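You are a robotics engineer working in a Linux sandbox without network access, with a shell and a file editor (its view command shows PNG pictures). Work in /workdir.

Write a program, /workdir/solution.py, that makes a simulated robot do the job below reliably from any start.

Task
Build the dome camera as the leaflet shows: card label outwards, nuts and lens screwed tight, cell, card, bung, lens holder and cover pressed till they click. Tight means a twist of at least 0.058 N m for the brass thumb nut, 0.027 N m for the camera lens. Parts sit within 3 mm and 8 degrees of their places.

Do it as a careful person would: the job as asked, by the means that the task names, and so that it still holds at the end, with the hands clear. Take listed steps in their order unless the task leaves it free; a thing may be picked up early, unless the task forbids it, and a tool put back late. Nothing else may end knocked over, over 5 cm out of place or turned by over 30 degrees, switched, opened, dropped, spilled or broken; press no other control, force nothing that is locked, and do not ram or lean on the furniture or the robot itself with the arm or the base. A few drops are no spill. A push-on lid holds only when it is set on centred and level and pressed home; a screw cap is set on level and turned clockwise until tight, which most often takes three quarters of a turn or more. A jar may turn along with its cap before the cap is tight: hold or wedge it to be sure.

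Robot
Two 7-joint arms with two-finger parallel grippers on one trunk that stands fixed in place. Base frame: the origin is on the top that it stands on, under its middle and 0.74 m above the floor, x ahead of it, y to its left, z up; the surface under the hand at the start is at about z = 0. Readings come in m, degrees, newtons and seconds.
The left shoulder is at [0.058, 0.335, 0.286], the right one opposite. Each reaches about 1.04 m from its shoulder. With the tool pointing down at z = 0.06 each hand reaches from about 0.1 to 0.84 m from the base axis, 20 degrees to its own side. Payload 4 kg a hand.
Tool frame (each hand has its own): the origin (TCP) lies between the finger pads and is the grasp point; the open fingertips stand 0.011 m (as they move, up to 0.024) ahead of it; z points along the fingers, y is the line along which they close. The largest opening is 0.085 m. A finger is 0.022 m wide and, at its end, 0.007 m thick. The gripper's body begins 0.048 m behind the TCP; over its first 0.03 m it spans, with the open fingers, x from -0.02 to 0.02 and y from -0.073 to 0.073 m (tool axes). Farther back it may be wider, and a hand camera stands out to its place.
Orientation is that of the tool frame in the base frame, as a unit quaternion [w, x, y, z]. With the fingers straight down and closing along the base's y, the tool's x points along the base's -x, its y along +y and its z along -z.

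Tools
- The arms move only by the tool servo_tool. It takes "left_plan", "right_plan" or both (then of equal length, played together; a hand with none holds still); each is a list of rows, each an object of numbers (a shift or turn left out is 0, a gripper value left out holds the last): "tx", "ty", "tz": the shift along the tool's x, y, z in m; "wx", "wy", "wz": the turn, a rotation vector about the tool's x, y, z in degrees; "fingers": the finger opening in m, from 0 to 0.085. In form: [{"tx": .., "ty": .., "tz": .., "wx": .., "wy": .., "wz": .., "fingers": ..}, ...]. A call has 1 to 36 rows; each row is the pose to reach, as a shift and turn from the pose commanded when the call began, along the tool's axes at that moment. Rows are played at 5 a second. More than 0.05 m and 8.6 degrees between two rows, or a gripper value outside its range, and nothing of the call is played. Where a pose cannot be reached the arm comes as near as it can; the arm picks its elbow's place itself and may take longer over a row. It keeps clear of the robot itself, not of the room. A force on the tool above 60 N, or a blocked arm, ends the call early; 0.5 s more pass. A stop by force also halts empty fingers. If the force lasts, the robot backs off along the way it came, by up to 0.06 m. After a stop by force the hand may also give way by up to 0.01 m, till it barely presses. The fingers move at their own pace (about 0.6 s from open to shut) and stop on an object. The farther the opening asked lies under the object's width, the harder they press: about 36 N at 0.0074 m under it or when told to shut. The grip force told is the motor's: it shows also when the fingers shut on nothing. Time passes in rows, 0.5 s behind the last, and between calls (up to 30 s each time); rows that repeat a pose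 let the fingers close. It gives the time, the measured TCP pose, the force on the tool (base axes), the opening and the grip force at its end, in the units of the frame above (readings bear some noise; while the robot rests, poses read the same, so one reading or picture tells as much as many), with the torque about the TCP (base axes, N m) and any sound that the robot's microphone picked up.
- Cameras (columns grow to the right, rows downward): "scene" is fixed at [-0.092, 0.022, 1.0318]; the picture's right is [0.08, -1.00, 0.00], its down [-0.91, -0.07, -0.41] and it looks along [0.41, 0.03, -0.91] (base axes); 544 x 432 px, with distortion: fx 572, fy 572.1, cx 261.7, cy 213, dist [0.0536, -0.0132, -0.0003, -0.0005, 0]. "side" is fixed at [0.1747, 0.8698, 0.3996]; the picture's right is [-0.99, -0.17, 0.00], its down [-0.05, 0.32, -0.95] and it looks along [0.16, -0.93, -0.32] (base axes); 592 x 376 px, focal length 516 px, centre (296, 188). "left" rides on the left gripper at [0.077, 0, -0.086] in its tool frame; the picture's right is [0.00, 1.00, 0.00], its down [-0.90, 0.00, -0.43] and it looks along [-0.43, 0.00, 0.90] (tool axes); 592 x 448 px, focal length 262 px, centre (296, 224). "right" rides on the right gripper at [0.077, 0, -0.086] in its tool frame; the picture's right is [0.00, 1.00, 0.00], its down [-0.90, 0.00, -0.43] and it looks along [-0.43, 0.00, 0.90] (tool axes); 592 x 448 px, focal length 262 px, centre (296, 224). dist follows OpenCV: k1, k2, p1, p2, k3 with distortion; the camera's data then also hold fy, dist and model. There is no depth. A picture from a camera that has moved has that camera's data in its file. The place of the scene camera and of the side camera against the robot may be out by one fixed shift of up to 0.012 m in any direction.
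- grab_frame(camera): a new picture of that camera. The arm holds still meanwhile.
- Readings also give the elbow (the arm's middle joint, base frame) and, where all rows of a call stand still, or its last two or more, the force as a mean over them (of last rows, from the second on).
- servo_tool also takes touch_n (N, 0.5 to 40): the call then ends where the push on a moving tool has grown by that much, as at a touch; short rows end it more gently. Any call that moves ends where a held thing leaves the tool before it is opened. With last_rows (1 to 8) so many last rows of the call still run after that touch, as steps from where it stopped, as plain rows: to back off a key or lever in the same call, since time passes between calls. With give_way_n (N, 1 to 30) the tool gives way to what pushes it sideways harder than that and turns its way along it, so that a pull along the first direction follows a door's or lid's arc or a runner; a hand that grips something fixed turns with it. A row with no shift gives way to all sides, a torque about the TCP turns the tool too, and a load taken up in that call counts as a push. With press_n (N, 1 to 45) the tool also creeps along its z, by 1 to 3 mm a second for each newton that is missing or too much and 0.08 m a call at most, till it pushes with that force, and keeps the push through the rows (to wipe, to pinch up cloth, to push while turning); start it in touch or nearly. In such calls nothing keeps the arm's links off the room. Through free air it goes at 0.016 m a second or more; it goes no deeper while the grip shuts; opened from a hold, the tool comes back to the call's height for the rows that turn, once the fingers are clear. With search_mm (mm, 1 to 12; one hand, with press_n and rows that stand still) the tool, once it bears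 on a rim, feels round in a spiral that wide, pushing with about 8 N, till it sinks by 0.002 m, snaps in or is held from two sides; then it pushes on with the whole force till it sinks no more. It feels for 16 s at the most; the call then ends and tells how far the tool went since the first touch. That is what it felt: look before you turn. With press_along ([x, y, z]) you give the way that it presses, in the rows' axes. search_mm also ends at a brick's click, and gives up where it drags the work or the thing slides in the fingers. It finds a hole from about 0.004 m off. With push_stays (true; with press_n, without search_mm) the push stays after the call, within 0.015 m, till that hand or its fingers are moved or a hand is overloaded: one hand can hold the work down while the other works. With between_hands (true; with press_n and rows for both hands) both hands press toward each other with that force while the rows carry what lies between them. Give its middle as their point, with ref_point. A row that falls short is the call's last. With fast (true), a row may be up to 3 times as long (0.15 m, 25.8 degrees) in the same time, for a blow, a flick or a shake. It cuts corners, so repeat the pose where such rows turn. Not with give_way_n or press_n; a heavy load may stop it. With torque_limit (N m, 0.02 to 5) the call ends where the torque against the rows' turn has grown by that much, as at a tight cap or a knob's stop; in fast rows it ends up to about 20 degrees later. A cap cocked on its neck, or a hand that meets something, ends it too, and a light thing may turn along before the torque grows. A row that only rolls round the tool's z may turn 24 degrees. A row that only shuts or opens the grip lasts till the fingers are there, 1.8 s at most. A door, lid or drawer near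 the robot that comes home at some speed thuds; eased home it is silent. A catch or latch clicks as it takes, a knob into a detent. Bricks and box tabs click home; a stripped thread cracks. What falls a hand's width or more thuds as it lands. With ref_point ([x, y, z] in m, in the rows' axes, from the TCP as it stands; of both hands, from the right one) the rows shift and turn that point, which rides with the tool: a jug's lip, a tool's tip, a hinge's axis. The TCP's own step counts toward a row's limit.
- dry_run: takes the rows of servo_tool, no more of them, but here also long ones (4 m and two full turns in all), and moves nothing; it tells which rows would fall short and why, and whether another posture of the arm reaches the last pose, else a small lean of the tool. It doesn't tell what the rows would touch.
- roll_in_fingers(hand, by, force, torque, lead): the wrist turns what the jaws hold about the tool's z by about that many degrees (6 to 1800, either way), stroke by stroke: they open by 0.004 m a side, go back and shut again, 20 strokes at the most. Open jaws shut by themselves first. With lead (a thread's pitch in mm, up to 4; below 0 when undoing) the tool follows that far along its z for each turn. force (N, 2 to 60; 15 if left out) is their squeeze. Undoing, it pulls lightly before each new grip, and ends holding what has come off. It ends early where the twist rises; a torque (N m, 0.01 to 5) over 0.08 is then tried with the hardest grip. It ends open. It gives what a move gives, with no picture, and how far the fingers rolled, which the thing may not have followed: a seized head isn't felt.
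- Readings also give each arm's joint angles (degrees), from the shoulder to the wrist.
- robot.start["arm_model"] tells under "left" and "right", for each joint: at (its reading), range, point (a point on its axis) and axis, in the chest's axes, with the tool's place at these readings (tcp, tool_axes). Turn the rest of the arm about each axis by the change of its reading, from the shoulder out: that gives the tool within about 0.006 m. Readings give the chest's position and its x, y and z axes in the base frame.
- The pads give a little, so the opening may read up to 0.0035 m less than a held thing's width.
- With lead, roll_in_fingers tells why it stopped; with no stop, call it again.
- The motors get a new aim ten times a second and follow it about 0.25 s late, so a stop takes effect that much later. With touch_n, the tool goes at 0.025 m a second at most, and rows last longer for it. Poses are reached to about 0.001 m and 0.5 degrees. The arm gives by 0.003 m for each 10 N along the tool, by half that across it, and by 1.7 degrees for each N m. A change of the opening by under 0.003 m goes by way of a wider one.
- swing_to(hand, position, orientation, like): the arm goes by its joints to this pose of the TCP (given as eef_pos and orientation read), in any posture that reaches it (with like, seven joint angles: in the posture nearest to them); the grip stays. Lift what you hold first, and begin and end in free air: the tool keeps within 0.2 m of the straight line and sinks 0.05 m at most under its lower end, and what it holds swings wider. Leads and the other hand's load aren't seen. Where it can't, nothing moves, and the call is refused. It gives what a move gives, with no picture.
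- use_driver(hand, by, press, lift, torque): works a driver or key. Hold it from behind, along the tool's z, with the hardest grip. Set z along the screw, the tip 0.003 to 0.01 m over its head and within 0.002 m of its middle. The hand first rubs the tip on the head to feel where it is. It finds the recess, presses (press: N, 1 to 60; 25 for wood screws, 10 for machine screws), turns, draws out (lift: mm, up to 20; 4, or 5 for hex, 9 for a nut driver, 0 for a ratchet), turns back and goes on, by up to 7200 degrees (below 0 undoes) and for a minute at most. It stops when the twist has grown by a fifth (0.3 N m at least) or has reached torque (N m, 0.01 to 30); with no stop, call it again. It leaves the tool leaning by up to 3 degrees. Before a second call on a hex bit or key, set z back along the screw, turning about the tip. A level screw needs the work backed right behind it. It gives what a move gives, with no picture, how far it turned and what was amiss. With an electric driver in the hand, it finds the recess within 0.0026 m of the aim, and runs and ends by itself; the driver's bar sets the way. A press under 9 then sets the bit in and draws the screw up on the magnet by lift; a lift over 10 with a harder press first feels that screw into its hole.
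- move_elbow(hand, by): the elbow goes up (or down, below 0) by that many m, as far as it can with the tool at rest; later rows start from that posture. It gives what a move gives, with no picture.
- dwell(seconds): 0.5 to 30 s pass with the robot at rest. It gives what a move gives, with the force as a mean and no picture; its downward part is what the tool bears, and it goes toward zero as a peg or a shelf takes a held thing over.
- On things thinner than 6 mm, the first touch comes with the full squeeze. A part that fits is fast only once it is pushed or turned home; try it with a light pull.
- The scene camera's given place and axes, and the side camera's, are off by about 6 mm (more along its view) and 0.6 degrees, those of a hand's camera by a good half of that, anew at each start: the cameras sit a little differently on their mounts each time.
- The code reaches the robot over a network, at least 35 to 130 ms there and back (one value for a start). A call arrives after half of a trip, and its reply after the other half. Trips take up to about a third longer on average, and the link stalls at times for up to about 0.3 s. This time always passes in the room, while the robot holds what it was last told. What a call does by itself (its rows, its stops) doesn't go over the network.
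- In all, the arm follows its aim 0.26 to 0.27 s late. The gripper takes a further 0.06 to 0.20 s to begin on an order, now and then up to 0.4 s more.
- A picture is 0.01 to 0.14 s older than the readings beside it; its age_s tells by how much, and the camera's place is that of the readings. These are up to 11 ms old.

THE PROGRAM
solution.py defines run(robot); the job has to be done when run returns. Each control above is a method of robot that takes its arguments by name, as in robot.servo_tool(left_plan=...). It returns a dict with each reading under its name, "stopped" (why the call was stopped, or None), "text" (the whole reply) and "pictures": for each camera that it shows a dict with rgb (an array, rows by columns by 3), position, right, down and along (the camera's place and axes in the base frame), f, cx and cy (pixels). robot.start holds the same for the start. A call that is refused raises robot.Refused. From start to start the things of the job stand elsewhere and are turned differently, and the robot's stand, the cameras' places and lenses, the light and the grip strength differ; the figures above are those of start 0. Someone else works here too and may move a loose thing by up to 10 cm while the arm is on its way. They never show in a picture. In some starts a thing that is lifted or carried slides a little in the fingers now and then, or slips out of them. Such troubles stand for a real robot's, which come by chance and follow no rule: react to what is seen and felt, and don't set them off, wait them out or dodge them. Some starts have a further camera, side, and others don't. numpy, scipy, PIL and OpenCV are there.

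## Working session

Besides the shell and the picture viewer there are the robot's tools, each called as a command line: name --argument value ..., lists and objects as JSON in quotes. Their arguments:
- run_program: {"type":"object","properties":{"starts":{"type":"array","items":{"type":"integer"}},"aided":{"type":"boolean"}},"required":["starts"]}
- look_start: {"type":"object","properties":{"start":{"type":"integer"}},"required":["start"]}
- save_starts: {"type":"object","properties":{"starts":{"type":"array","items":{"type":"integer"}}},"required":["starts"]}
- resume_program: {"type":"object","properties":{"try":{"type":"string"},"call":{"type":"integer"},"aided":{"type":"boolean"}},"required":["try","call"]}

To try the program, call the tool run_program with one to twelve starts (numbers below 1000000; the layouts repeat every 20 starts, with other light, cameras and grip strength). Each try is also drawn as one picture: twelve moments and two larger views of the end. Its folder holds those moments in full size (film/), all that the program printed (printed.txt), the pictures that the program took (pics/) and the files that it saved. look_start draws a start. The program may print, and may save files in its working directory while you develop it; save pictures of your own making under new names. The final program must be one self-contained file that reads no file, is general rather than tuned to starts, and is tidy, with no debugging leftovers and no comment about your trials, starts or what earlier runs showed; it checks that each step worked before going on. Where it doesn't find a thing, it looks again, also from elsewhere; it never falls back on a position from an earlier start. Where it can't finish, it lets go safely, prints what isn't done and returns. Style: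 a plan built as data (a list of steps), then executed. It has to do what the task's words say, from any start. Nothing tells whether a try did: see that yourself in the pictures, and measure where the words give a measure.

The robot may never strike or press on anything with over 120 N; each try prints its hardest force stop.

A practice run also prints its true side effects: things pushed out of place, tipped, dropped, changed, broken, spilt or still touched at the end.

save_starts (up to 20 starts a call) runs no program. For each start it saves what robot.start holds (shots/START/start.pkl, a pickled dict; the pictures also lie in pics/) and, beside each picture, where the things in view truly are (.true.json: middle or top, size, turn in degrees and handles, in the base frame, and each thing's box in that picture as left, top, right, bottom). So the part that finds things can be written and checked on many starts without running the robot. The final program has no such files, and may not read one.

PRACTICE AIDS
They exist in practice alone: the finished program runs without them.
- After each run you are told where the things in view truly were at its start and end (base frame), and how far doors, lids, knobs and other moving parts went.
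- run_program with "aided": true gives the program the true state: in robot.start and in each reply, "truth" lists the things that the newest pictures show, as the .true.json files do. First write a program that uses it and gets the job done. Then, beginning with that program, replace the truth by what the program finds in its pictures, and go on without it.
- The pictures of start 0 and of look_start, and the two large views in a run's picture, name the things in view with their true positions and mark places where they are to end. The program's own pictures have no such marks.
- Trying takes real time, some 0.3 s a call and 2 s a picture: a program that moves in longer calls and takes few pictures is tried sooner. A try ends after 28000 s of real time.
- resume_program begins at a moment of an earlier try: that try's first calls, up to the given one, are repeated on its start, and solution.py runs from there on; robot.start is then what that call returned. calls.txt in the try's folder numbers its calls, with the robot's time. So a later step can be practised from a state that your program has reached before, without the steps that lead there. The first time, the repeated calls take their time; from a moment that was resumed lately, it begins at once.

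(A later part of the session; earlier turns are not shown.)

```bash
cd /workdir && cat src/g_plan*
```

```text
# ---------------------------------------------------------------- choosing a grasp

APPROACH, LIFT = 0.06, 0.02
TO_PICK, TO_SQUEEZE_IN, TO_RELEASE = 0.012, 0.006, 0.003
HANDOVER_Z = 0.075


@dataclass
class Grip:
    """How a kind of part is held.

    In mm: its width between the pads, the band of its height on which they can bear, and the heights over its foot that
    the fingertips may have, the best first. In degrees: the turn after which it fits its place again, and the yaws and
    leans that the hand may take.
    """
    width: float
    band: tuple
    tips: tuple
    symmetry: int = 15
    yaws: tuple = (0,)
    leans: tuple = (0,)

    @property
    def spins(self):
        return [Pose(np.zeros(3), turn(Z * yaw)) for yaw in range(0, 360, self.symmetry)]


FLAT_TIPS = (-3, -1, 0.6)
GRIPS = {
    CELL: Grip(14, (0, 25), (14, 18)),
    CAPSULE: Grip(13, (0, 24), (12, 17)),
    BUNG: Grip(18.8, (9, 19), (11, 14)),
    CARD: Grip(2.1, (0, 32), (20, 24), 360, (90, -90), tuple(range(-50, 51, 10))),
    BLUE_BOARD: Grip(56, (0, 1.6), FLAT_TIPS, 360, (90, -90, 0, 180)),
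    GREEN_BOARD: Grip(56, (0, 1.6), FLAT_TIPS, 360, (90, -90, 0, 180)),
    SPACER: Grip(12, (0, 12), (4, 8)),
    NUT: Grip(13.8, (0, 10), (5.3,)),
    HOLDER: Grip(20, (0, 12), (5.5, 8), 90),
    RING: Grip(50, (0, 5), (-1, 1.5), 360, tuple(range(0, 360, 15))),
    LENS: Grip(20, (7, 20.5), (10, 14)),
    COLLAR: Grip(30.6, (0, 18), (6, 12)),
    COVER: Grip(55.5, (55, 65), (54,)),
}


@dataclass(eq=False)
class Hold:
    """The tool's pose in a part's frame and the width between its pads, with a cost.

    For a thin part that lies flat the fingertips scrape along the ground. On the mat the part is let go at the tilt.
    """
    pose: Pose
    width: float
    cost: float
    scrapes: bool = False
    tilt: float = 0.0

    def drop(self, kind):
        """How far the part has to fall when it is let go, as the fingertips stand out below it."""
        up, tips = turn(Y * self.tilt)[2], self.pose.place(fingertips(self.width))
        return max(0, (kind.corners @ up).min() - (tips @ up).min() + 0.001)


@dataclass
class Move:
    """A way to carry a part to a goal in the base's frame: its seat, a spot for staging, or where a relay takes it on."""
    hand: Hand
    part: Part
    grasp: Pose
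    hold: Hold
    spare: float
    goal: Pose
    staging: bool = False
    relay: "Move" = None


def visit(pose):
    """The way down to a pose and off again."""
    lifted = pose.shifted(Z * LIFT)
    return [pose.backed(APPROACH / 2), pose, lifted, lifted.backed(APPROACH / 2), lifted.backed(APPROACH)]


@lru_cache(maxsize=None)
def fingertips(*openings):
    """Points round the ends of the pads at these openings."""
    rim = mm(*[(x, 0, 0) for x in (-11, -4, 4, 11)], *product((-11, 11), [0], (-4, -8, -12, -16)))
    return np.vstack([rim + Y * side * (opening / 2 + thick) + Z * tip_reach(opening)
                      for opening, side, thick in product(openings, (1, -1), (0, 0.007))])


def plain_holds(kind):
    """The holds in which the part can be fitted."""
    grip = GRIPS[kind]
    return [Hold(Pose(Z * tips * MM, tool_axes(yaw, lean)).backed(tip_reach(grip.width * MM)), grip.width * MM,
                 abs(lean) / 4 + 10 * rank, grip.band[1] - tips < 2)
            for (rank, tips), yaw, lean in product(enumerate(grip.tips), grip.yaws, grip.leans)]


def edge_holds():
    """The holds of the card by its long edges, from either face, which leave its upper end free."""
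    width, half = 2 * CARD.radius, CARD.pieces[0].half[0]
    return [Hold(Pose(Z * 0.007 + X * face * (tips * MM - half), turn(Y * face * 90) @ tool_axes(yaw)).backed(tip_reach(width)),
                 width, 10 * rank, tips > 0)
            for (rank, tips), face, yaw in product(enumerate(FLAT_TIPS), (1, -1), (0, 180))]


def slanted_holds(kind, pitch, tilt):
    """The holds at that pitch in the part's frame from which it can be let go at the tilt, the best first."""
    grip, axes, holds = GRIPS[kind], tool_axes(0, pitch), []
    line, tip = np.linspace(*grip.band, 21)[:, None] * Z * MM, tip_reach(grip.width * MM)
    for across, depth in product(np.arange(-13.5, 14, 1.5), np.arange(-3, 12, 1.0)):
        pose = Pose(line.mean(axis=0) - axes @ (mm(across, 0, -depth) + Z * tip), axes)
        x, _, z = pose.local(line).T
        bearing = np.ptp(grip.band) * np.mean((np.abs(x) < 0.010) & (z < tip - 0.001))
        if bearing >= min(2, 0.9 * np.ptp(grip.band)):
            hold = Hold(pose, grip.width * MM, tilt ** 2 / 400 + abs(pitch - tilt) / 25 + abs(across) / 50 + 25 / bearing, tilt=tilt)
            drop = hold.drop(kind)
            holds += [replace(hold, cost=hold.cost + drop / MM)] * int(drop < 0.0055)
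    return sorted(holds, key=lambda hold: hold.cost)


class Planner:
    """Chooses the hand and the grasp for a part, and a new one after a grasp that went wrong."""

    def __init__(self, hands, bench):
        self.hands, self.bench, self.spoilt = hands, bench, []

    def ranked(self, hands, options, part, width, spare):
        """The options (cost, tool pose, details) that a hand can take without touching anything, the best first."""
        solids, barred = self.bench.everything(part) + [hand.column for hand in self.hands], set()
        shape = np.vstack([hand_points(width), hand_points(width + spare)])
        margins = np.clip((-0.02 - shape[:, 2]) * 0.15, 0, 0.008)
        queue = [(cost + hand.effort(pose) / 8 + self.doubt(hand, pose), index, False, hand, pose, details)
                 for index, (hand, (cost, pose, details)) in enumerate(product(hands, options))]
        heapify(queue)
        while queue:
            cost, index, measured, hand, pose, details = heappop(queue)
            place = (hand, *np.round(pose.at / 0.03), *np.round(pose.axes, 1).ravel())
            if place in barred:
                continue
            if not measured:
                gap = min(clearance(solids, pose.place(shape) + Z * rise, margins, below=0.0003) for rise in (0, LIFT))
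                if gap > 0.0003:
                    heappush(queue, (cost + 10 * max(0, 1 - gap / 0.006) ** 2, index, True, hand, pose, details))
                continue
            if hand.can_reach(pose.backed(APPROACH), width + spare, visit(pose), part):
                yield hand, pose, details
            barred.add(place)

    def doubt(self, hand, pose):
        return 4 * sum(move.hand is hand and np.linalg.norm(move.grasp.at - pose.at) < 0.02
                       and np.linalg.norm(rotvec_of(move.grasp.axes.T @ pose.axes)) < 35 for move in self.spoilt)

    def moves(self, hands, part, picks, spare, goals_for):
        """The moves, best first, that join one of the picks (cost, tool pose, hold) to one of its goals (cost, pose)."""
        tried = set()
        for hand, grasp, hold in self.ranked(hands, picks, part, picks[0][2].width, spare) if picks else ():
            if (hand, hold) not in tried:
                tried.add((hand, hold))
                places = [(cost, self.bench.base @ goal @ hold.pose, goal) for cost, goal in goals_for(hand, hold)]
                places = [(cost + abs(wrap(pose.yaw - grasp.yaw)) / 120, pose, goal) for cost, pose, goal in places]
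                for _, _, goal in self.ranked([hand], places, part, hold.width, TO_RELEASE):
                    yield Move(hand, part, grasp, hold, spare, goal)

    def choose(self, part, seat, may_stage):
        """The next move for a part: to its seat if possible, and with the fingers well open if possible."""
        for spare in (TO_PICK, TO_SQUEEZE_IN):
            steady = part.pose.tilt < (60 if part.kind is CARD else 5)
            move = self.to_seat(self.hands, part, plain_holds(part.kind), seat, spare) if steady else None
            if move is None and may_stage:
                move = self.to_other_hand(part, seat, spare) if part.kind is CARD else self.to_mat(part, spare)
            if move:
                return move
        raise Trouble("no hand can take hold of it")

    def to_seat(self, hands, part, holds, seat, spare):
        """A move that takes the part straight to its seat in one of these holds, or None."""
        spins = GRIPS[part.kind].spins
        picks = [(hold, part.pose @ spin @ hold.pose) for hold in holds for spin in spins]
        picks = [(hold.cost + (180 - pose.tilt) / 4, pose, hold) for hold, pose in picks]
        return next(self.moves(hands, part, picks, spare, lambda hand, hold: [(0, seat @ spin) for spin in spins]), None)

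    def to_other_hand(self, part, seat, spare):
        """A move that holds the card up by its edges, so that the other hand can take it by its faces; or None."""
        picks = [(hold.cost, part.pose @ hold.pose, hold) for hold in edge_holds()]
        spots, pinches = self.free_spots(part), [hold for hold in plain_holds(CARD) if hold.cost < 3]

        def goals_for(hand, hold):
            normal = unit(-Z - Y * hand.side) * hold.pose.axes[0, 2]
            top = unit(Z - Y * hand.side)
            return [(cost + 10 * abs(spot[1]) + abs(yaw) / 30,
                     self.bench.base.inverse() @ Pose(np.r_[spot[:2], HANDOVER_Z], turn(Z * yaw) @ np.c_[normal, np.cross(top, normal), top]))
                    for cost, spot in spots for yaw in (0, 30, -30)]

        for move in islice(self.moves(self.hands, part, [pick for pick in picks if pick[1].tilt > 120], spare, goals_for), 30):
            move.relay = self.to_seat([move.hand.other], Part(CARD, self.bench.base @ move.goal), pinches, seat, TO_PICK)
            if move.relay:
                return move
        return None

    def to_mat(self, part, spare):
        """A move that stands the part up on a free spot of the mat, or else lays it down there; or None.

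        A stubby part may be let go at a tilt, from which it rights itself.
        """
        kind, grip = part.kind, GRIPS[part.kind]
        tips = fingertips(grip.width * MM + spare, grip.width * MM)
        near = [solid for solid in self.bench.everything(part) if solid.distance(part.middle[None])[0] < kind.radius + 0.04]
        steady = 0.45 * np.degrees(np.arctan(kind.pieces[0].half[0] / (kind.height / 2)))
        tilts = [0] + [tilt for tilt in (10, -10, 20, -20, 90, -90) if part.pose.tilt > 45 and not steady < abs(tilt) < 90]
        sides = [part.pose @ spin @ Pose(np.zeros(3), turn(Z * yaw)) for spin in grip.spins for yaw in grip.yaws]
        picks = [(hold.cost + 20, part.pose @ hold.pose, hold) for hold in plain_holds(kind) if hold.scrapes and part.pose.tilt < 5]
        for pitch in range(-180, 180, 10):
            fingers = tool_axes(0, pitch)[:, 2]
            spun = [pose for pose in sides if pose.axes[2] @ fingers < -0.55 and abs(pose.axes[2, 1]) < 0.52]
            for holds in (slanted_holds(kind, pitch, tilt) for tilt in tilts if spun and -55 <= pitch - tilt <= 42):
                points = np.reshape([hold.pose.place(tips) for hold in holds], (-1, 3))
                for pose in spun:
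                    gaps = np.min([solid.distance(pose.place(points)) for solid in near + [TABLE]], axis=0).reshape(-1, len(tips))
                    slant = 12 * abs(pose.axes[2, 1]) + 4 * (1 + pose.axes[2] @ fingers)
                    picks += [(holds[i].cost + slant, pose @ holds[i].pose, holds[i]) for i in np.flatnonzero(gaps.min(axis=1) > 0.001)[:6]]
        spots = self.free_spots(part)

        def goals_for(hand, hold):
            floor = MAT_Z + hold.drop(kind)
            return [(cost, self.bench.base.inverse() @ resting(kind, turn(Z * yaw) @ turn(Y * hold.tilt), spot, floor).pose)
                    for cost, spot in spots for yaw in range(0, 360, 30)]

        return next((replace(move, staging=True) for move in self.moves(self.hands, part, picks, spare, goals_for)), None)

    def free_spots(self, part):
        """Places on the mat with room for a hand round the part, each with a cost that grows away from the base."""
        bench = self.bench
        standing = [solid for solid in bench.everything(part) if solid.bounds[1][2] > MAT_Z + 0.002]
        grid = mm(*product(range(-80, 141, 30), range(-330, 331, 30), [12]))
        return [(10 * np.linalg.norm(offset), bench.mat.place(offset)) for offset in grid
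                if clearance(standing, bench.mat.place(offset)[None], max(1.4 * part.kind.radius + 0.01, 0.036)) > 0]
```

```bash
cd /workdir && cat src/h_build*
```

```text
# ---------------------------------------------------------------- building

CARRY_Z = 0.05
ARM_GIVE = 0.00015


@dataclass
class Step:
    """A part goes to its place on the base (mm).

    The heights (mm) are those of its foot: where it meets its socket, where a light push leaves it, and where it ends.
    It is left lying, pressed till it clicks, or screwed on a thread of some pitch (mm) till the twist (N m) is reached.
    The fingertips can press on it at the opening of its rim (mm).
    """
    kind: Kind
    place: tuple
    mouth: float
    rest: float
    height: float
    clicks: bool = False
    pitch: float = 0.0
    twist: float = 0.0
    rim: float = 0.0

    @property
    def seat(self):
        return Pose(mm(*self.place, self.height))


class Builder:
    """Carries out the steps."""

    def __init__(self, robot):
        self.link, self.bench = Link(robot), Bench()
        self.hands = left, right = [Hand(self.link, name, self.bench) for name in ("left", "right")]
        left.other, right.other = right, left
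        self.finder, self.planner = Finder(self.hands, self.bench), Planner(self.hands, self.bench)
        self.done, self.move = [], None

    def do(self, step):
        """Carries out one step. After a mishap the part is looked for and taken up anew."""
        self.link.latched &= not step.clicks
        for _ in range(10):
            part, self.move = self.finder.locate(step.kind), None
            try:
                seat = self.attempt(step, part)
            except Trouble as trouble:
                print(f"Trying the {step.kind.name} again: {trouble}.")
                part.score, seat = min(part.score, FAIR), None
                self.recover(self.move)
            if seat:
                self.bench.fit(Part(step.kind, seat))
                self.done.append(step)
                return self.relatch()
        raise Trouble(f"the {step.kind.name} does not go into its place")

    def attempt(self, step, part):
        """One go at a step. Gives the seat that the part has taken, or None if it was only stood up on the mat."""
        seat = self.seated(part, step)
        if seat and not step.twist:
            if step.clicks:
                self.push(step, (12, 20, 30, 40))
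            return seat
        move = self.planner.choose(part, step.seat, may_stage=not seat)
        self.take(move)
        if not seat:
            self.lift(move.hand)
            if move.staging:
                return self.set_down(move.hand, self.bench.base @ move.goal)
            move = self.hand_over(move) if move.relay else move
            self.insert(move.hand, step, move.goal)
        self.fasten(move.hand, step, move.goal)
        if not (seat or step.clicks):
            self.finder.confirm(move.hand, Part(step.kind, move.goal))
        return move.goal

    def seated(self, part, step):
        """The seat in which the part already is, in the base's frame, or None."""
        pose = self.bench.base.inverse() @ part.pose
        seat = min((step.seat @ spin for spin in GRIPS[part.kind].spins), key=lambda seat: abs(wrap(seat.yaw - pose.yaw)))
        square = part.kind.period < 90 or abs(wrap(seat.yaw - pose.yaw)) < 6
        return seat if square and pose.tilt < 7 and flat_distance(pose.at, seat.at) < 0.0025 and pose.at[2] < (step.rest + 3) * MM else None

    def take(self, move):
        """Closes the fingers on the part."""
        self.move, hand, part, width = move, move.hand, move.part, move.hold.width
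        opening, grasp = min(WIDE, width + move.spare), move.grasp
        hand.go(grasp.backed(APPROACH), opening, visit(grasp))
        above = tip_reach(opening) + 0.006 - grasp.local(part.pose.place(part.kind.corners))[:, 2].min()
        hand.move(grasp.backed(above), opening)
        if part.kind is not COVER and width > 0.005:
            grasp = grasp.shifted(self.finder.shift_of(part, hand.look()))
        hand.settle(grasp.backed(above))
        hand.servo(between(hand.aim, grasp), touch_n=4)
        if np.linalg.norm(hand.pose.at - grasp.at) > 0.003:
            raise Trouble("the fingers met something")
        hand.settle(grasp)
        if move.hold.scrapes:
            hand.grip(width + 0.004)
            hand.servo([hand.aim.backed(-depth * MM) for depth in (0.5, 1, 1.5, 2)], touch_n=1.5)
        hand.grip(0)
        if abs(hand.opening - width) > min(0.004, width / 2):
            self.bench.empty_grasps.append(part)
            raise Trouble("it is not between the fingers")
        self.bench.loose = [other for other in self.bench.loose if other is not part]
        hand.width = hand.opening
        hand.load = Part(part.kind, move.hold.pose.inverse().shifted(hand.pose.local(grasp.at) * [1, 0, 1]))

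    def check_load(self, hand):
        if not hand.holds():
            raise Trouble("it slipped out of the fingers")

    def lift(self, hand, rise=LIFT):
        """Draws the held part straight up, and then back till it is clear of what lies about."""
        raised = hand.pose.shifted(Z * rise)
        hand.servo(between(hand.aim, raised), touch_n=12)
        self.check_load(hand)
        if hand.pose.at[2] < raised.at[2] - 0.005:
            raise Trouble("it is stuck")
        lowest = hand.pose.place(hand.shape(hand.opening))[:, 2].min()
        hand.move(hand.aim.backed(np.clip((lowest - CARRY_Z) / hand.aim.axes[2, 2], 0.005, APPROACH)))

    def bring(self, hand, goal, rise):
        """Carries the held part to that far above its goal."""
        last = goal @ hand.load.pose.inverse()
        hand.go(last.shifted(Z * rise), onward=visit(last))
        self.check_load(hand)

    def hand_over(self, move):
        """Passes the held part to the other hand. Gives the move with which that hand goes on."""
        giver, relay = move.hand, move.relay
        self.bring(giver, relay.part.pose, 0)
        giver.settle(giver.aim)
        self.take(relay)
        giver.load = None
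        giver.grip(move.hold.width + TO_PICK)
        giver.move(giver.aim.backed(APPROACH))
        self.check_load(relay.hand)
        return relay

    def lower(self, hand, goal, start):
        """Lowers the held part from that far above its goal till it bears on something."""
        last = goal @ hand.load.pose.inverse()
        hand.settle(last.shifted(Z * start), 0.0003)
        hand.servo([last.shifted(Z * rise) for rise in np.linspace(start, -0.004, int(start / 0.002) + 3)[1:]], touch_n=3)
        self.check_load(hand)

    def press(self, hand, force, rows=8, **options):
        """Presses straight down, and gives way to any load from the side."""
        side = hand.read("wrist_force") * [1, 1, 0]
        eased = hand.aim.shifted(side * ARM_GIVE * (np.linalg.norm(side) > 3 and not options))
        return hand.servo([eased] * rows, press_n=force, press_along=(-hand.aim.axes[2]).tolist(), **options)

    def insert(self, hand, step, goal):
        """Brings the held part to its socket and feels it in."""
        top = max(solid.bounds[1][2] for solid in self.bench.built())
        self.bring(hand, self.bench.base @ goal, top + 0.011 - goal.at[2])
        self.finder.follow_base(hand)
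        self.lower(hand, self.bench.base @ goal, (step.mouth + 5 - step.height) * MM)
        if hand.foot < (step.mouth - 2) * MM:
            self.press(hand, 6, 6)
        sank = False
        for search in (3, 5):
            self.check_load(hand)
            if hand.foot < (step.rest + (5 if sank else 2)) * MM or step.clicks and self.link.latched:
                return
            sank = "sank" in str(self.press(hand, 6, 5, search_mm=search)["stopped"]) and hand.foot < (step.mouth - 2) * MM
        self.check_load(hand)
        if hand.foot > (step.mouth - 2 if step.clicks else min(step.mouth - 2, step.rest + 5)) * MM:
            raise Trouble("it does not find its socket")

    def release(self, hand, spare):
        """Takes the weight off, lets go and withdraws. Gives the part as it was left."""
        self.press(hand, 1, 6)
        part, hand.load = Part(hand.load.kind, hand.pose @ hand.load.pose, SURE, True), None
        hand.grip(hand.width + spare + 0.007 * (part.kind is COVER) + 0.0006)
        hand.move(hand.aim.backed(APPROACH))
        return part

    def set_down(self, hand, goal):
        """Sets the held part down on the mat, or where it came from."""
        self.bring(hand, goal, 0.04)
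        self.lower(hand, goal, 0.02)
        if hand.foot > goal.at[2] + 0.004:
            self.press(hand, 6, 5, search_mm=3)
        self.bench.note(self.release(hand, TO_SQUEEZE_IN))

    def recover(self, move):
        """After a mishap: a part still held goes back, the hands come clear, and a part that fell is looked for."""
        if move is None:
            return
        self.planner.spoilt.append(move)
        hand, trail = move.hand, np.linspace(move.grasp.at, move.hand.pose.at, 8)
        with suppress(Trouble):
            if hand.holds():
                self.lift(hand, max(0.01, 0.075 - hand.foot))
                self.set_down(hand, self.bench.home(CARD) if move.part.pose.at[2] > 0.06 else move.grasp @ move.hold.pose.inverse())
        self.let_go(hand)
        self.let_go(hand.other)
        self.finder.search(trail)

    def let_go(self, hand):
        """Lowers what is held onto whatever is under it, and brings the open hand up clear."""
        with suppress(Trouble):
            if hand.holds():
                hand.servo(between(hand.aim, hand.aim.shifted(-Z * hand.foot)), touch_n=3)
                self.bench.note(self.release(hand, TO_RELEASE))
        hand.load = None
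        with suppress(Trouble):
            if hand.pose.at[2] < EXITS[0][0] - 0.02:
                hand.grip(hand.opening + TO_RELEASE * (hand.read("finger_force") > 5))
                hand.move(hand.aim.backed(APPROACH))

    def fasten(self, hand, step, goal):
        """Makes the held part fast in its seat and lets go."""
        self.bench.note(Part(step.kind, self.bench.base @ goal, SURE, True))
        if step.twist:
            return self.screw(hand, step, goal)
        for force in (8, 13, 18) * step.clicks:
            if not self.link.latched:
                self.press(hand, force)
        self.release(hand, TO_RELEASE)
        if step.clicks and not self.link.latched:
            raise Trouble("it needs a harder push than the grip bears")

    def screw(self, hand, step, goal):
        """Turns the part on its thread till it is tight. A stop that comes early has to come twice."""
        self.press(hand, 2, 6)
        opening, hand.load = hand.opening + 0.008, None
        expected, rolled, stops, why = 360 * (step.rest - step.height) / step.pitch, 0, 0, ""
        while stops <= (rolled < 0.85 * expected) and rolled < 2 * expected + 720 and "nothing" not in why:
            if hand.opening > opening - 0.004:
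                hand.settle(Pose(np.r_[self.bench.base.place(goal.at)[:2], hand.aim.at[2]], tool_axes(hand.aim.yaw)))
            reply = self.link.call("roll_in_fingers", hand=hand.name, by=720, force=20, torque=step.twist, lead=step.pitch)
            hand.aim, why = hand.pose, str(reply["stopped"])
            rolled += max(reply.get("fingers rolled", 0), 45)
            stops = stops + 1 if "twist" in why else 0
        hand.grip(opening)
        hand.move(hand.aim.backed(APPROACH))
        if not stops:
            raise Trouble("it does not come tight")

    def push(self, step, forces):
        """Presses on the step's part with the fingertips, ever harder, till a catch has snapped."""
        opening, top = step.rim * MM, self.bench.base.place(mm(*step.place, step.rest) + Z * step.kind.height)
        options = [(0, Pose(top + Z * 0.003, tool_axes(yaw)).backed(tip_reach(opening)), None) for yaw in range(0, 360, 15)]
        for hand, pose, _ in islice(self.planner.ranked(self.hands, options, None, opening, 0), int(not self.link.latched)):
            hand.go(pose.backed(APPROACH), opening, visit(pose))
            hand.settle(pose.backed(0.003))
            hand.servo([pose.backed(-depth * MM) for depth in range(-1, 11, 2)], touch_n=2)
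            for force in forces:
                if not self.link.latched:
                    self.press(hand, force)
            self.press(hand, 1, 6)
            hand.move(hand.aim.backed(APPROACH))
        if not self.link.latched:
            raise Trouble("it does not click")

    def relatch(self):
        """If a catch has sprung open under later parts, it is pressed home again through the uppermost that can pass it on."""
        try:
            self.push(next(step for step in reversed(self.done) if not step.twist), (3, 8, 15))
        except Trouble:
            print(f"A catch under the {self.done[-1].kind.name} has sprung open and does not click again.")

    def withdraw(self):
        for hand in self.hands:
            self.let_go(hand)
        for hand in self.hands:
            with suppress(Trouble):
                hand.park()


PLAN = [
    Step(CELL, SOCKETS[CELL], 24, 15, 14, clicks=True),
    Step(CAPSULE, SOCKETS[CAPSULE], 23.5, 14, 14),
    Step(BUNG, SOCKETS[BUNG], 23.5, 18.5, 16.3, clicks=True),
    Step(CARD, (-46.6, 0), 29, 16, 16, clicks=True),
    Step(BLUE_BOARD, (0, 0), 43, 20, 20),
    *(Step(SPACER, stud, 43, 21.7, 21.7) for stud in STUDS),
    Step(GREEN_BOARD, (0, 0), 43, 33.6, 33.6),
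    *(Step(NUT, stud, 43, 39.2, 35.2, pitch=0.8, twist=0.12) for stud in STUDS),
    Step(HOLDER, (0, 0), 39.2, 35.2, 35.2, clicks=True),
    Step(RING, (0, 0), 55.2, 47.3, 47.3, rim=36),
    Step(LENS, (0, 0), 54, 50.3, 48.2, pitch=0.5, twist=0.07),
    Step(COLLAR, (0, 0), 69.2, 53, 53, rim=22),
    Step(COVER, (0, 0), 22.5, 15.3, 14, clicks=True),
]


def run(robot):
    builder = Builder(robot)
    try:
        builder.finder.survey()
        for step in PLAN:
            builder.do(step)
        print("The dome camera is built.")
    except Exception as trouble:
        print(f"Stopped, because {trouble}. Not fitted: {', '.join(step.kind.name for step in PLAN[len(builder.done):])}.")
    builder.withdraw()
```

```bash
cd /workdir && cat dev/rec.py dev/run1.py
```

```text
# ---- development harness (never part of the final program)
import pickle as _pk, time as _tm
np.set_printoptions(precision=4, suppress=True, linewidth=170)
def extra(text):
    keep = [l for l in text.split('\n') if l.strip() and not l.startswith(('left_', 'right_', 'time', 'chest', 'left joints', 'right joints', 'hardest', 'stops so'))]
    return ' | '.join(keep)[:400]
class Recorder:
    def __init__(s, robot):
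        s._r = robot; s.start = robot.start; s.Refused = robot.Refused; s.n = 0; s.pics = 0; s.tag = ''
        s.log = open('log.txt', 'w'); s.meta = open('meta.pkl', 'wb'); s.last = robot.start
        _pk.dump({k: v for k, v in robot.start.items() if k != 'pictures'}, s.meta)
    def note(s, *a):
        print('#', *a, file=s.log, flush=True)
    def __getattr__(s, name):
        def call(**k):
            try: r = getattr(s._r, name)(**k)
            except s.Refused as e:
                s.note('REFUSED', name, e); raise
            if name != 'dry_run': s.n += 1
            if 'left_eef_pos' in r: s.last = r
            if name == 'grab_frame':
                s.truth = r.get('truth') or []; c = k['camera']; m = {a: b for a, b in r['pictures'][c].items() if a != 'rgb'}
                m.update(camera=c, index=s.pics, call=s.n, tag=s.tag, truth=r.get('truth'), reading={a: b for a, b in s.last.items() if a.startswith(('left_', 'right_'))})
                _pk.dump(m, s.meta); s.meta.flush()
                print(s.n, 'PIC', s.pics, c, s.tag, file=s.log, flush=True); s.pics += 1
            elif 'left_eef_pos' in r:
                h = k.get('hand') or ('left' if 'left_plan' in k else 'right' if 'right_plan' in k else getattr(s, 'h', 'right')); s.h = h
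                q = r[h + '_orientation']; A = Rotation.from_quat(np.roll(q, -1)).as_matrix(); P = Pose(np.array(r[h + '_eef_pos']), A)
                o = {a: (round(b, 3) if isinstance(b, float) else b) for a, b in k.items() if not a.endswith('_plan') and a not in ('hand', 'position', 'orientation', 'like')}
                ex = {a: b for a, b in r.items() if not a.startswith(('left', 'right', 'chest')) and a not in ('text', 'pictures', 'truth', 'time', 'stopped', 'hardest press of base, trunk or arm so far', 'stops so far')}
                print(s.n, 't%.0f' % r['time'], name[:5], h[0], len(k.get(h + '_plan', [])), o or '', 'p', (P.at * 1000).round(1), 'yaw %.1f tilt %.1f' % (wrap(P.yaw), 180 - P.tilt), 'F', r[h + '_wrist_force'], 'Tz', r[h + '_torque'][2],
                      'op %.1f g %.0f' % (r[h + '_opening'] * 1000, r[h + '_finger_force']), 'j3 %.0f j7 %.0f' % (r[h + '_joint angles'][2], r[h + '_joint angles'][6]), r['stopped'] or '', ex or '', extra(r['text']), file=s.log, flush=True)
            return r
        return call

# ---- development wrapper: logs, checkpoints
import traceback as _tb, glob as _gl, os as _os
SHORT={'clock cell':'cell','drying capsule':'capsule','cable hole bung':'bung','memory card':'card','blue circuit board':'blue board','board spacer':'spacer','green sensor board':'green board','brass thumb nut':'nut','lens holder':'lens holder','night lamp ring':'lamp ring','camera lens':'lens','lens collar':'collar','dome cover':'cover','dome camera base':'base'}
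_run = run
def run(robot):
    R = Recorder(robot); note = R.note; KINDS = {k.name: k for k in KIT}
    def true_of(name, at):
        c = [t for t in getattr(R, 'truth', []) if SHORT.get(t['name']) == name]
        if not c: return ''
        t = min(c, key=lambda t: np.linalg.norm(np.array(t['centre']) - at))
        return 'ERR %s true tilt %d yaw %d' % (((at - np.array(t['centre'])) * 1e3).round(1), t['tilt'], t['yaw'])
    def d(p):
        return 'None' if p is None else '%s %s tilt %.0f yaw %.1f s %.2f %s' % (p.kind.name, (p.middle * 1e3).round(1), p.pose.tilt, wrap(p.pose.yaw), p.score, true_of(p.kind.name, p.middle))
    def hook(cls, name, after=None, before=None):
        f = getattr(cls, name)
        def g(*a, **k):
            t0 = _tm.process_time()
            if before: before(*a, **k)
            try: r = f(*a, **k)
            except Trouble as e:
                note('TROUBLE in', name, ':', e); raise
            if after: note(name, after(r, *a, **k), 'cpu %.1f' % (_tm.process_time() - t0))
            return r
        setattr(cls, name, g)
    def tag(t):
        def f(*a, **k): R.tag = t
        return f
    hook(Finder, 'calibrate', lambda r, s, b: '%s base %s %s offs %s' % (r, (s.bench.base.at * 1e3).round(1), true_of('base', s.bench.base.at), [(h.camera.offset.at * 1e3).round(1) for h in s.hands]), tag('cal'))
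    hook(Finder, 'identify', lambda r, s, v, g: '%d views: %s' % (len(v), d(r)))
    hook(Finder, 'close_views', None, tag('close'))
    hook(Finder, 'scout', lambda r, *a: len(r), tag('scout'))
    hook(Finder, 'search', lambda r, s, *a: 'missing %s\n#   ' % [k.name for k in s.bench.missing()] + '\n#   '.join(d(p) for p in s.bench.loose if not a))
    hook(Finder, 'follow_base', lambda r, s, *a: '%s yaw %.2f score %.2f %s' % ((s.bench.base.at * 1e3).round(1), s.bench.base.yaw, rate([r], s.bench.assembly())[0], true_of('base', s.bench.base.at)), tag('base'))
    hook(Finder, 'shift_of', lambda r, s, p, v: '%s score %.2f %s' % ((r * 1e3).round(1), rate([v], Part(p.kind, p.pose.shifted(r)))[0], true_of(p.kind.name, p.middle + r)))
    hook(Finder, 'confirm', lambda r, s, h, p: 'ok ' + true_of(p.kind.name, s.bench.base.place(p.middle)))
    mv = lambda m, *a, **k: 'None' if m is None else '%s grasp %s yaw %.0f tilt %.0f goal %s yaw %.0f tilt %.0f%s' % (m.hand.name, (m.grasp.at * 1e3).round(1), wrap(m.grasp.yaw), 180 - m.grasp.tilt, (m.goal.at * 1e3).round(1), wrap(m.goal.yaw), m.goal.tilt, ' STAGING' * m.staging + ' RELAY' * bool(m.relay))
    hook(Planner, 'choose', mv)
    hook(Builder, 'take', lambda r, s, m: 'width %.1f foot %.1f' % (m.hand.width * 1e3, m.hand.foot * 1e3), tag('pick'))
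    ft = lambda r, s, h, *a, **k: 'foot %.1f latched %s' % (h.foot * 1e3 if h.load else -1, s.link.latched)
    for n in ('lower', 'press'): hook(Builder, n, ft)
    hook(Builder, 'seated', lambda r, *a: 'no' if r is None else 'YES')
    for n in ('lift', 'bring', 'hand_over', 'insert', 'set_down', 'screw', 'fasten', 'push', 'let_go'): hook(Builder, n)
    hook(Builder, 'recover', lambda *a: 'done', lambda *a: note('RECOVER'))
    hook(Arm, 'travel'); hook(Finder, 'locate')
    _play = Arm.play
    def play(s, path, fingers=None):
        j0 = j = s.joints
        for p in path:
            if j is not None: j = s.solve(p, j)
        _play(s, path, fingers)
        if j is not None and np.abs(j - s.joints).max() > 8: note('DEVIATES', len(path), 'from', j0.round(), 'expected', j.round(), 'got', s.joints.round())
    Arm.play = play
    def catch(cls, name):
        f = getattr(cls, name)
        def g(*a, **k):
            try: return f(*a, **k)
            except Trouble: raise
            except Exception:
                note('CRASH', _tb.format_exc()); print(_tb.format_exc()[-700:]); raise
        setattr(cls, name, g)
    catch(Builder, 'do'); catch(Finder, 'survey')
    pk = lambda p: (p.kind.name, p.pose.at, p.pose.axes, p.score, p.checked)
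    up = lambda t: Part(KINDS[t[0]], Pose(t[1], t[2]), t[3], t[4])
    def save(s, step):
        i = next(j for j, q in enumerate(PLAN0) if q is step); b = s.bench
        note('=== STEP', i, step.kind.name, 'call', R.n, 't', R.last['time'])
        _pk.dump(dict(i=i, n=R.n, time=R.last['time'], start={k: v for k, v in R.start0.items() if k != 'pictures'}, at=[R.last[h + '_eef_pos'] for h in ('left', 'right')], mat=b.mat.at, site=b.site.at, base=(b.base.at, b.base.axes), loose=[pk(p) for p in b.loose], fitted=[pk(p) for p in b.fitted],
                      hands=[(h.camera.offset.at, h.camera.offset.axes, h.camera.cast, h.splay, h.aim.at, h.aim.axes) for h in s.hands]), open('ck%02d.pkl' % i, 'wb'))
    hook(Builder, 'do', None, save)
    PLAN0 = list(PLAN); R.start0 = robot.start
    if robot.start['time'] > 5:
        cks = [_pk.load(open(f, 'rb')) for f in sorted(_gl.glob('/workdir/runs/*/ck*.pkl'))]
        ck = min(cks, key=lambda c: np.abs(np.array(c['at']) - [robot.start[h + '_eef_pos'] for h in ('left', 'right')]).sum() + 1e-5 * abs(c['time'] - robot.start['time']))
        note('resumed at step', ck['i'], ck['time'], robot.start['time']); R.start0 = ck['start']; R.n = ck['n']
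        R.start = dict(ck['start'], **{k: v for k, v in robot.start.items() if k != 'arm_model'})
        del PLAN[:ck['i']]
        def survey(s):
            b = s.bench; b.set_base(Pose(ck['site'])); b.set_mat(ck['mat']); b.base = Pose(*ck['base']); b.loose = [up(p) for p in ck['loose']]; b.fitted = [up(p) for p in ck['fitted']]
            for h, t in zip(s.hands, ck['hands']): h.camera.offset = Pose(t[0], t[1]); h.camera.cast = t[2]; h.splay = t[3]; h.aim = Pose(t[4], t[5])
        Finder.survey = survey
        _init = Builder.__init__
        def init(s, r): _init(s, r); s.done = PLAN0[:ck['i']]
        Builder.__init__ = init
    if 'inject' in globals(): inject(R, note)
    if 'STOP_AT' in globals(): del PLAN[len(PLAN) - (len(PLAN0) - STOP_AT):]
    if 'experiment' in globals(): experiment(R, PLAN)
    try: _run(R)
    except Exception: note(_tb.format_exc()); print(_tb.format_exc()[-600:])
    note('END', R.last['time'], 'cpu', _tm.process_time())
```

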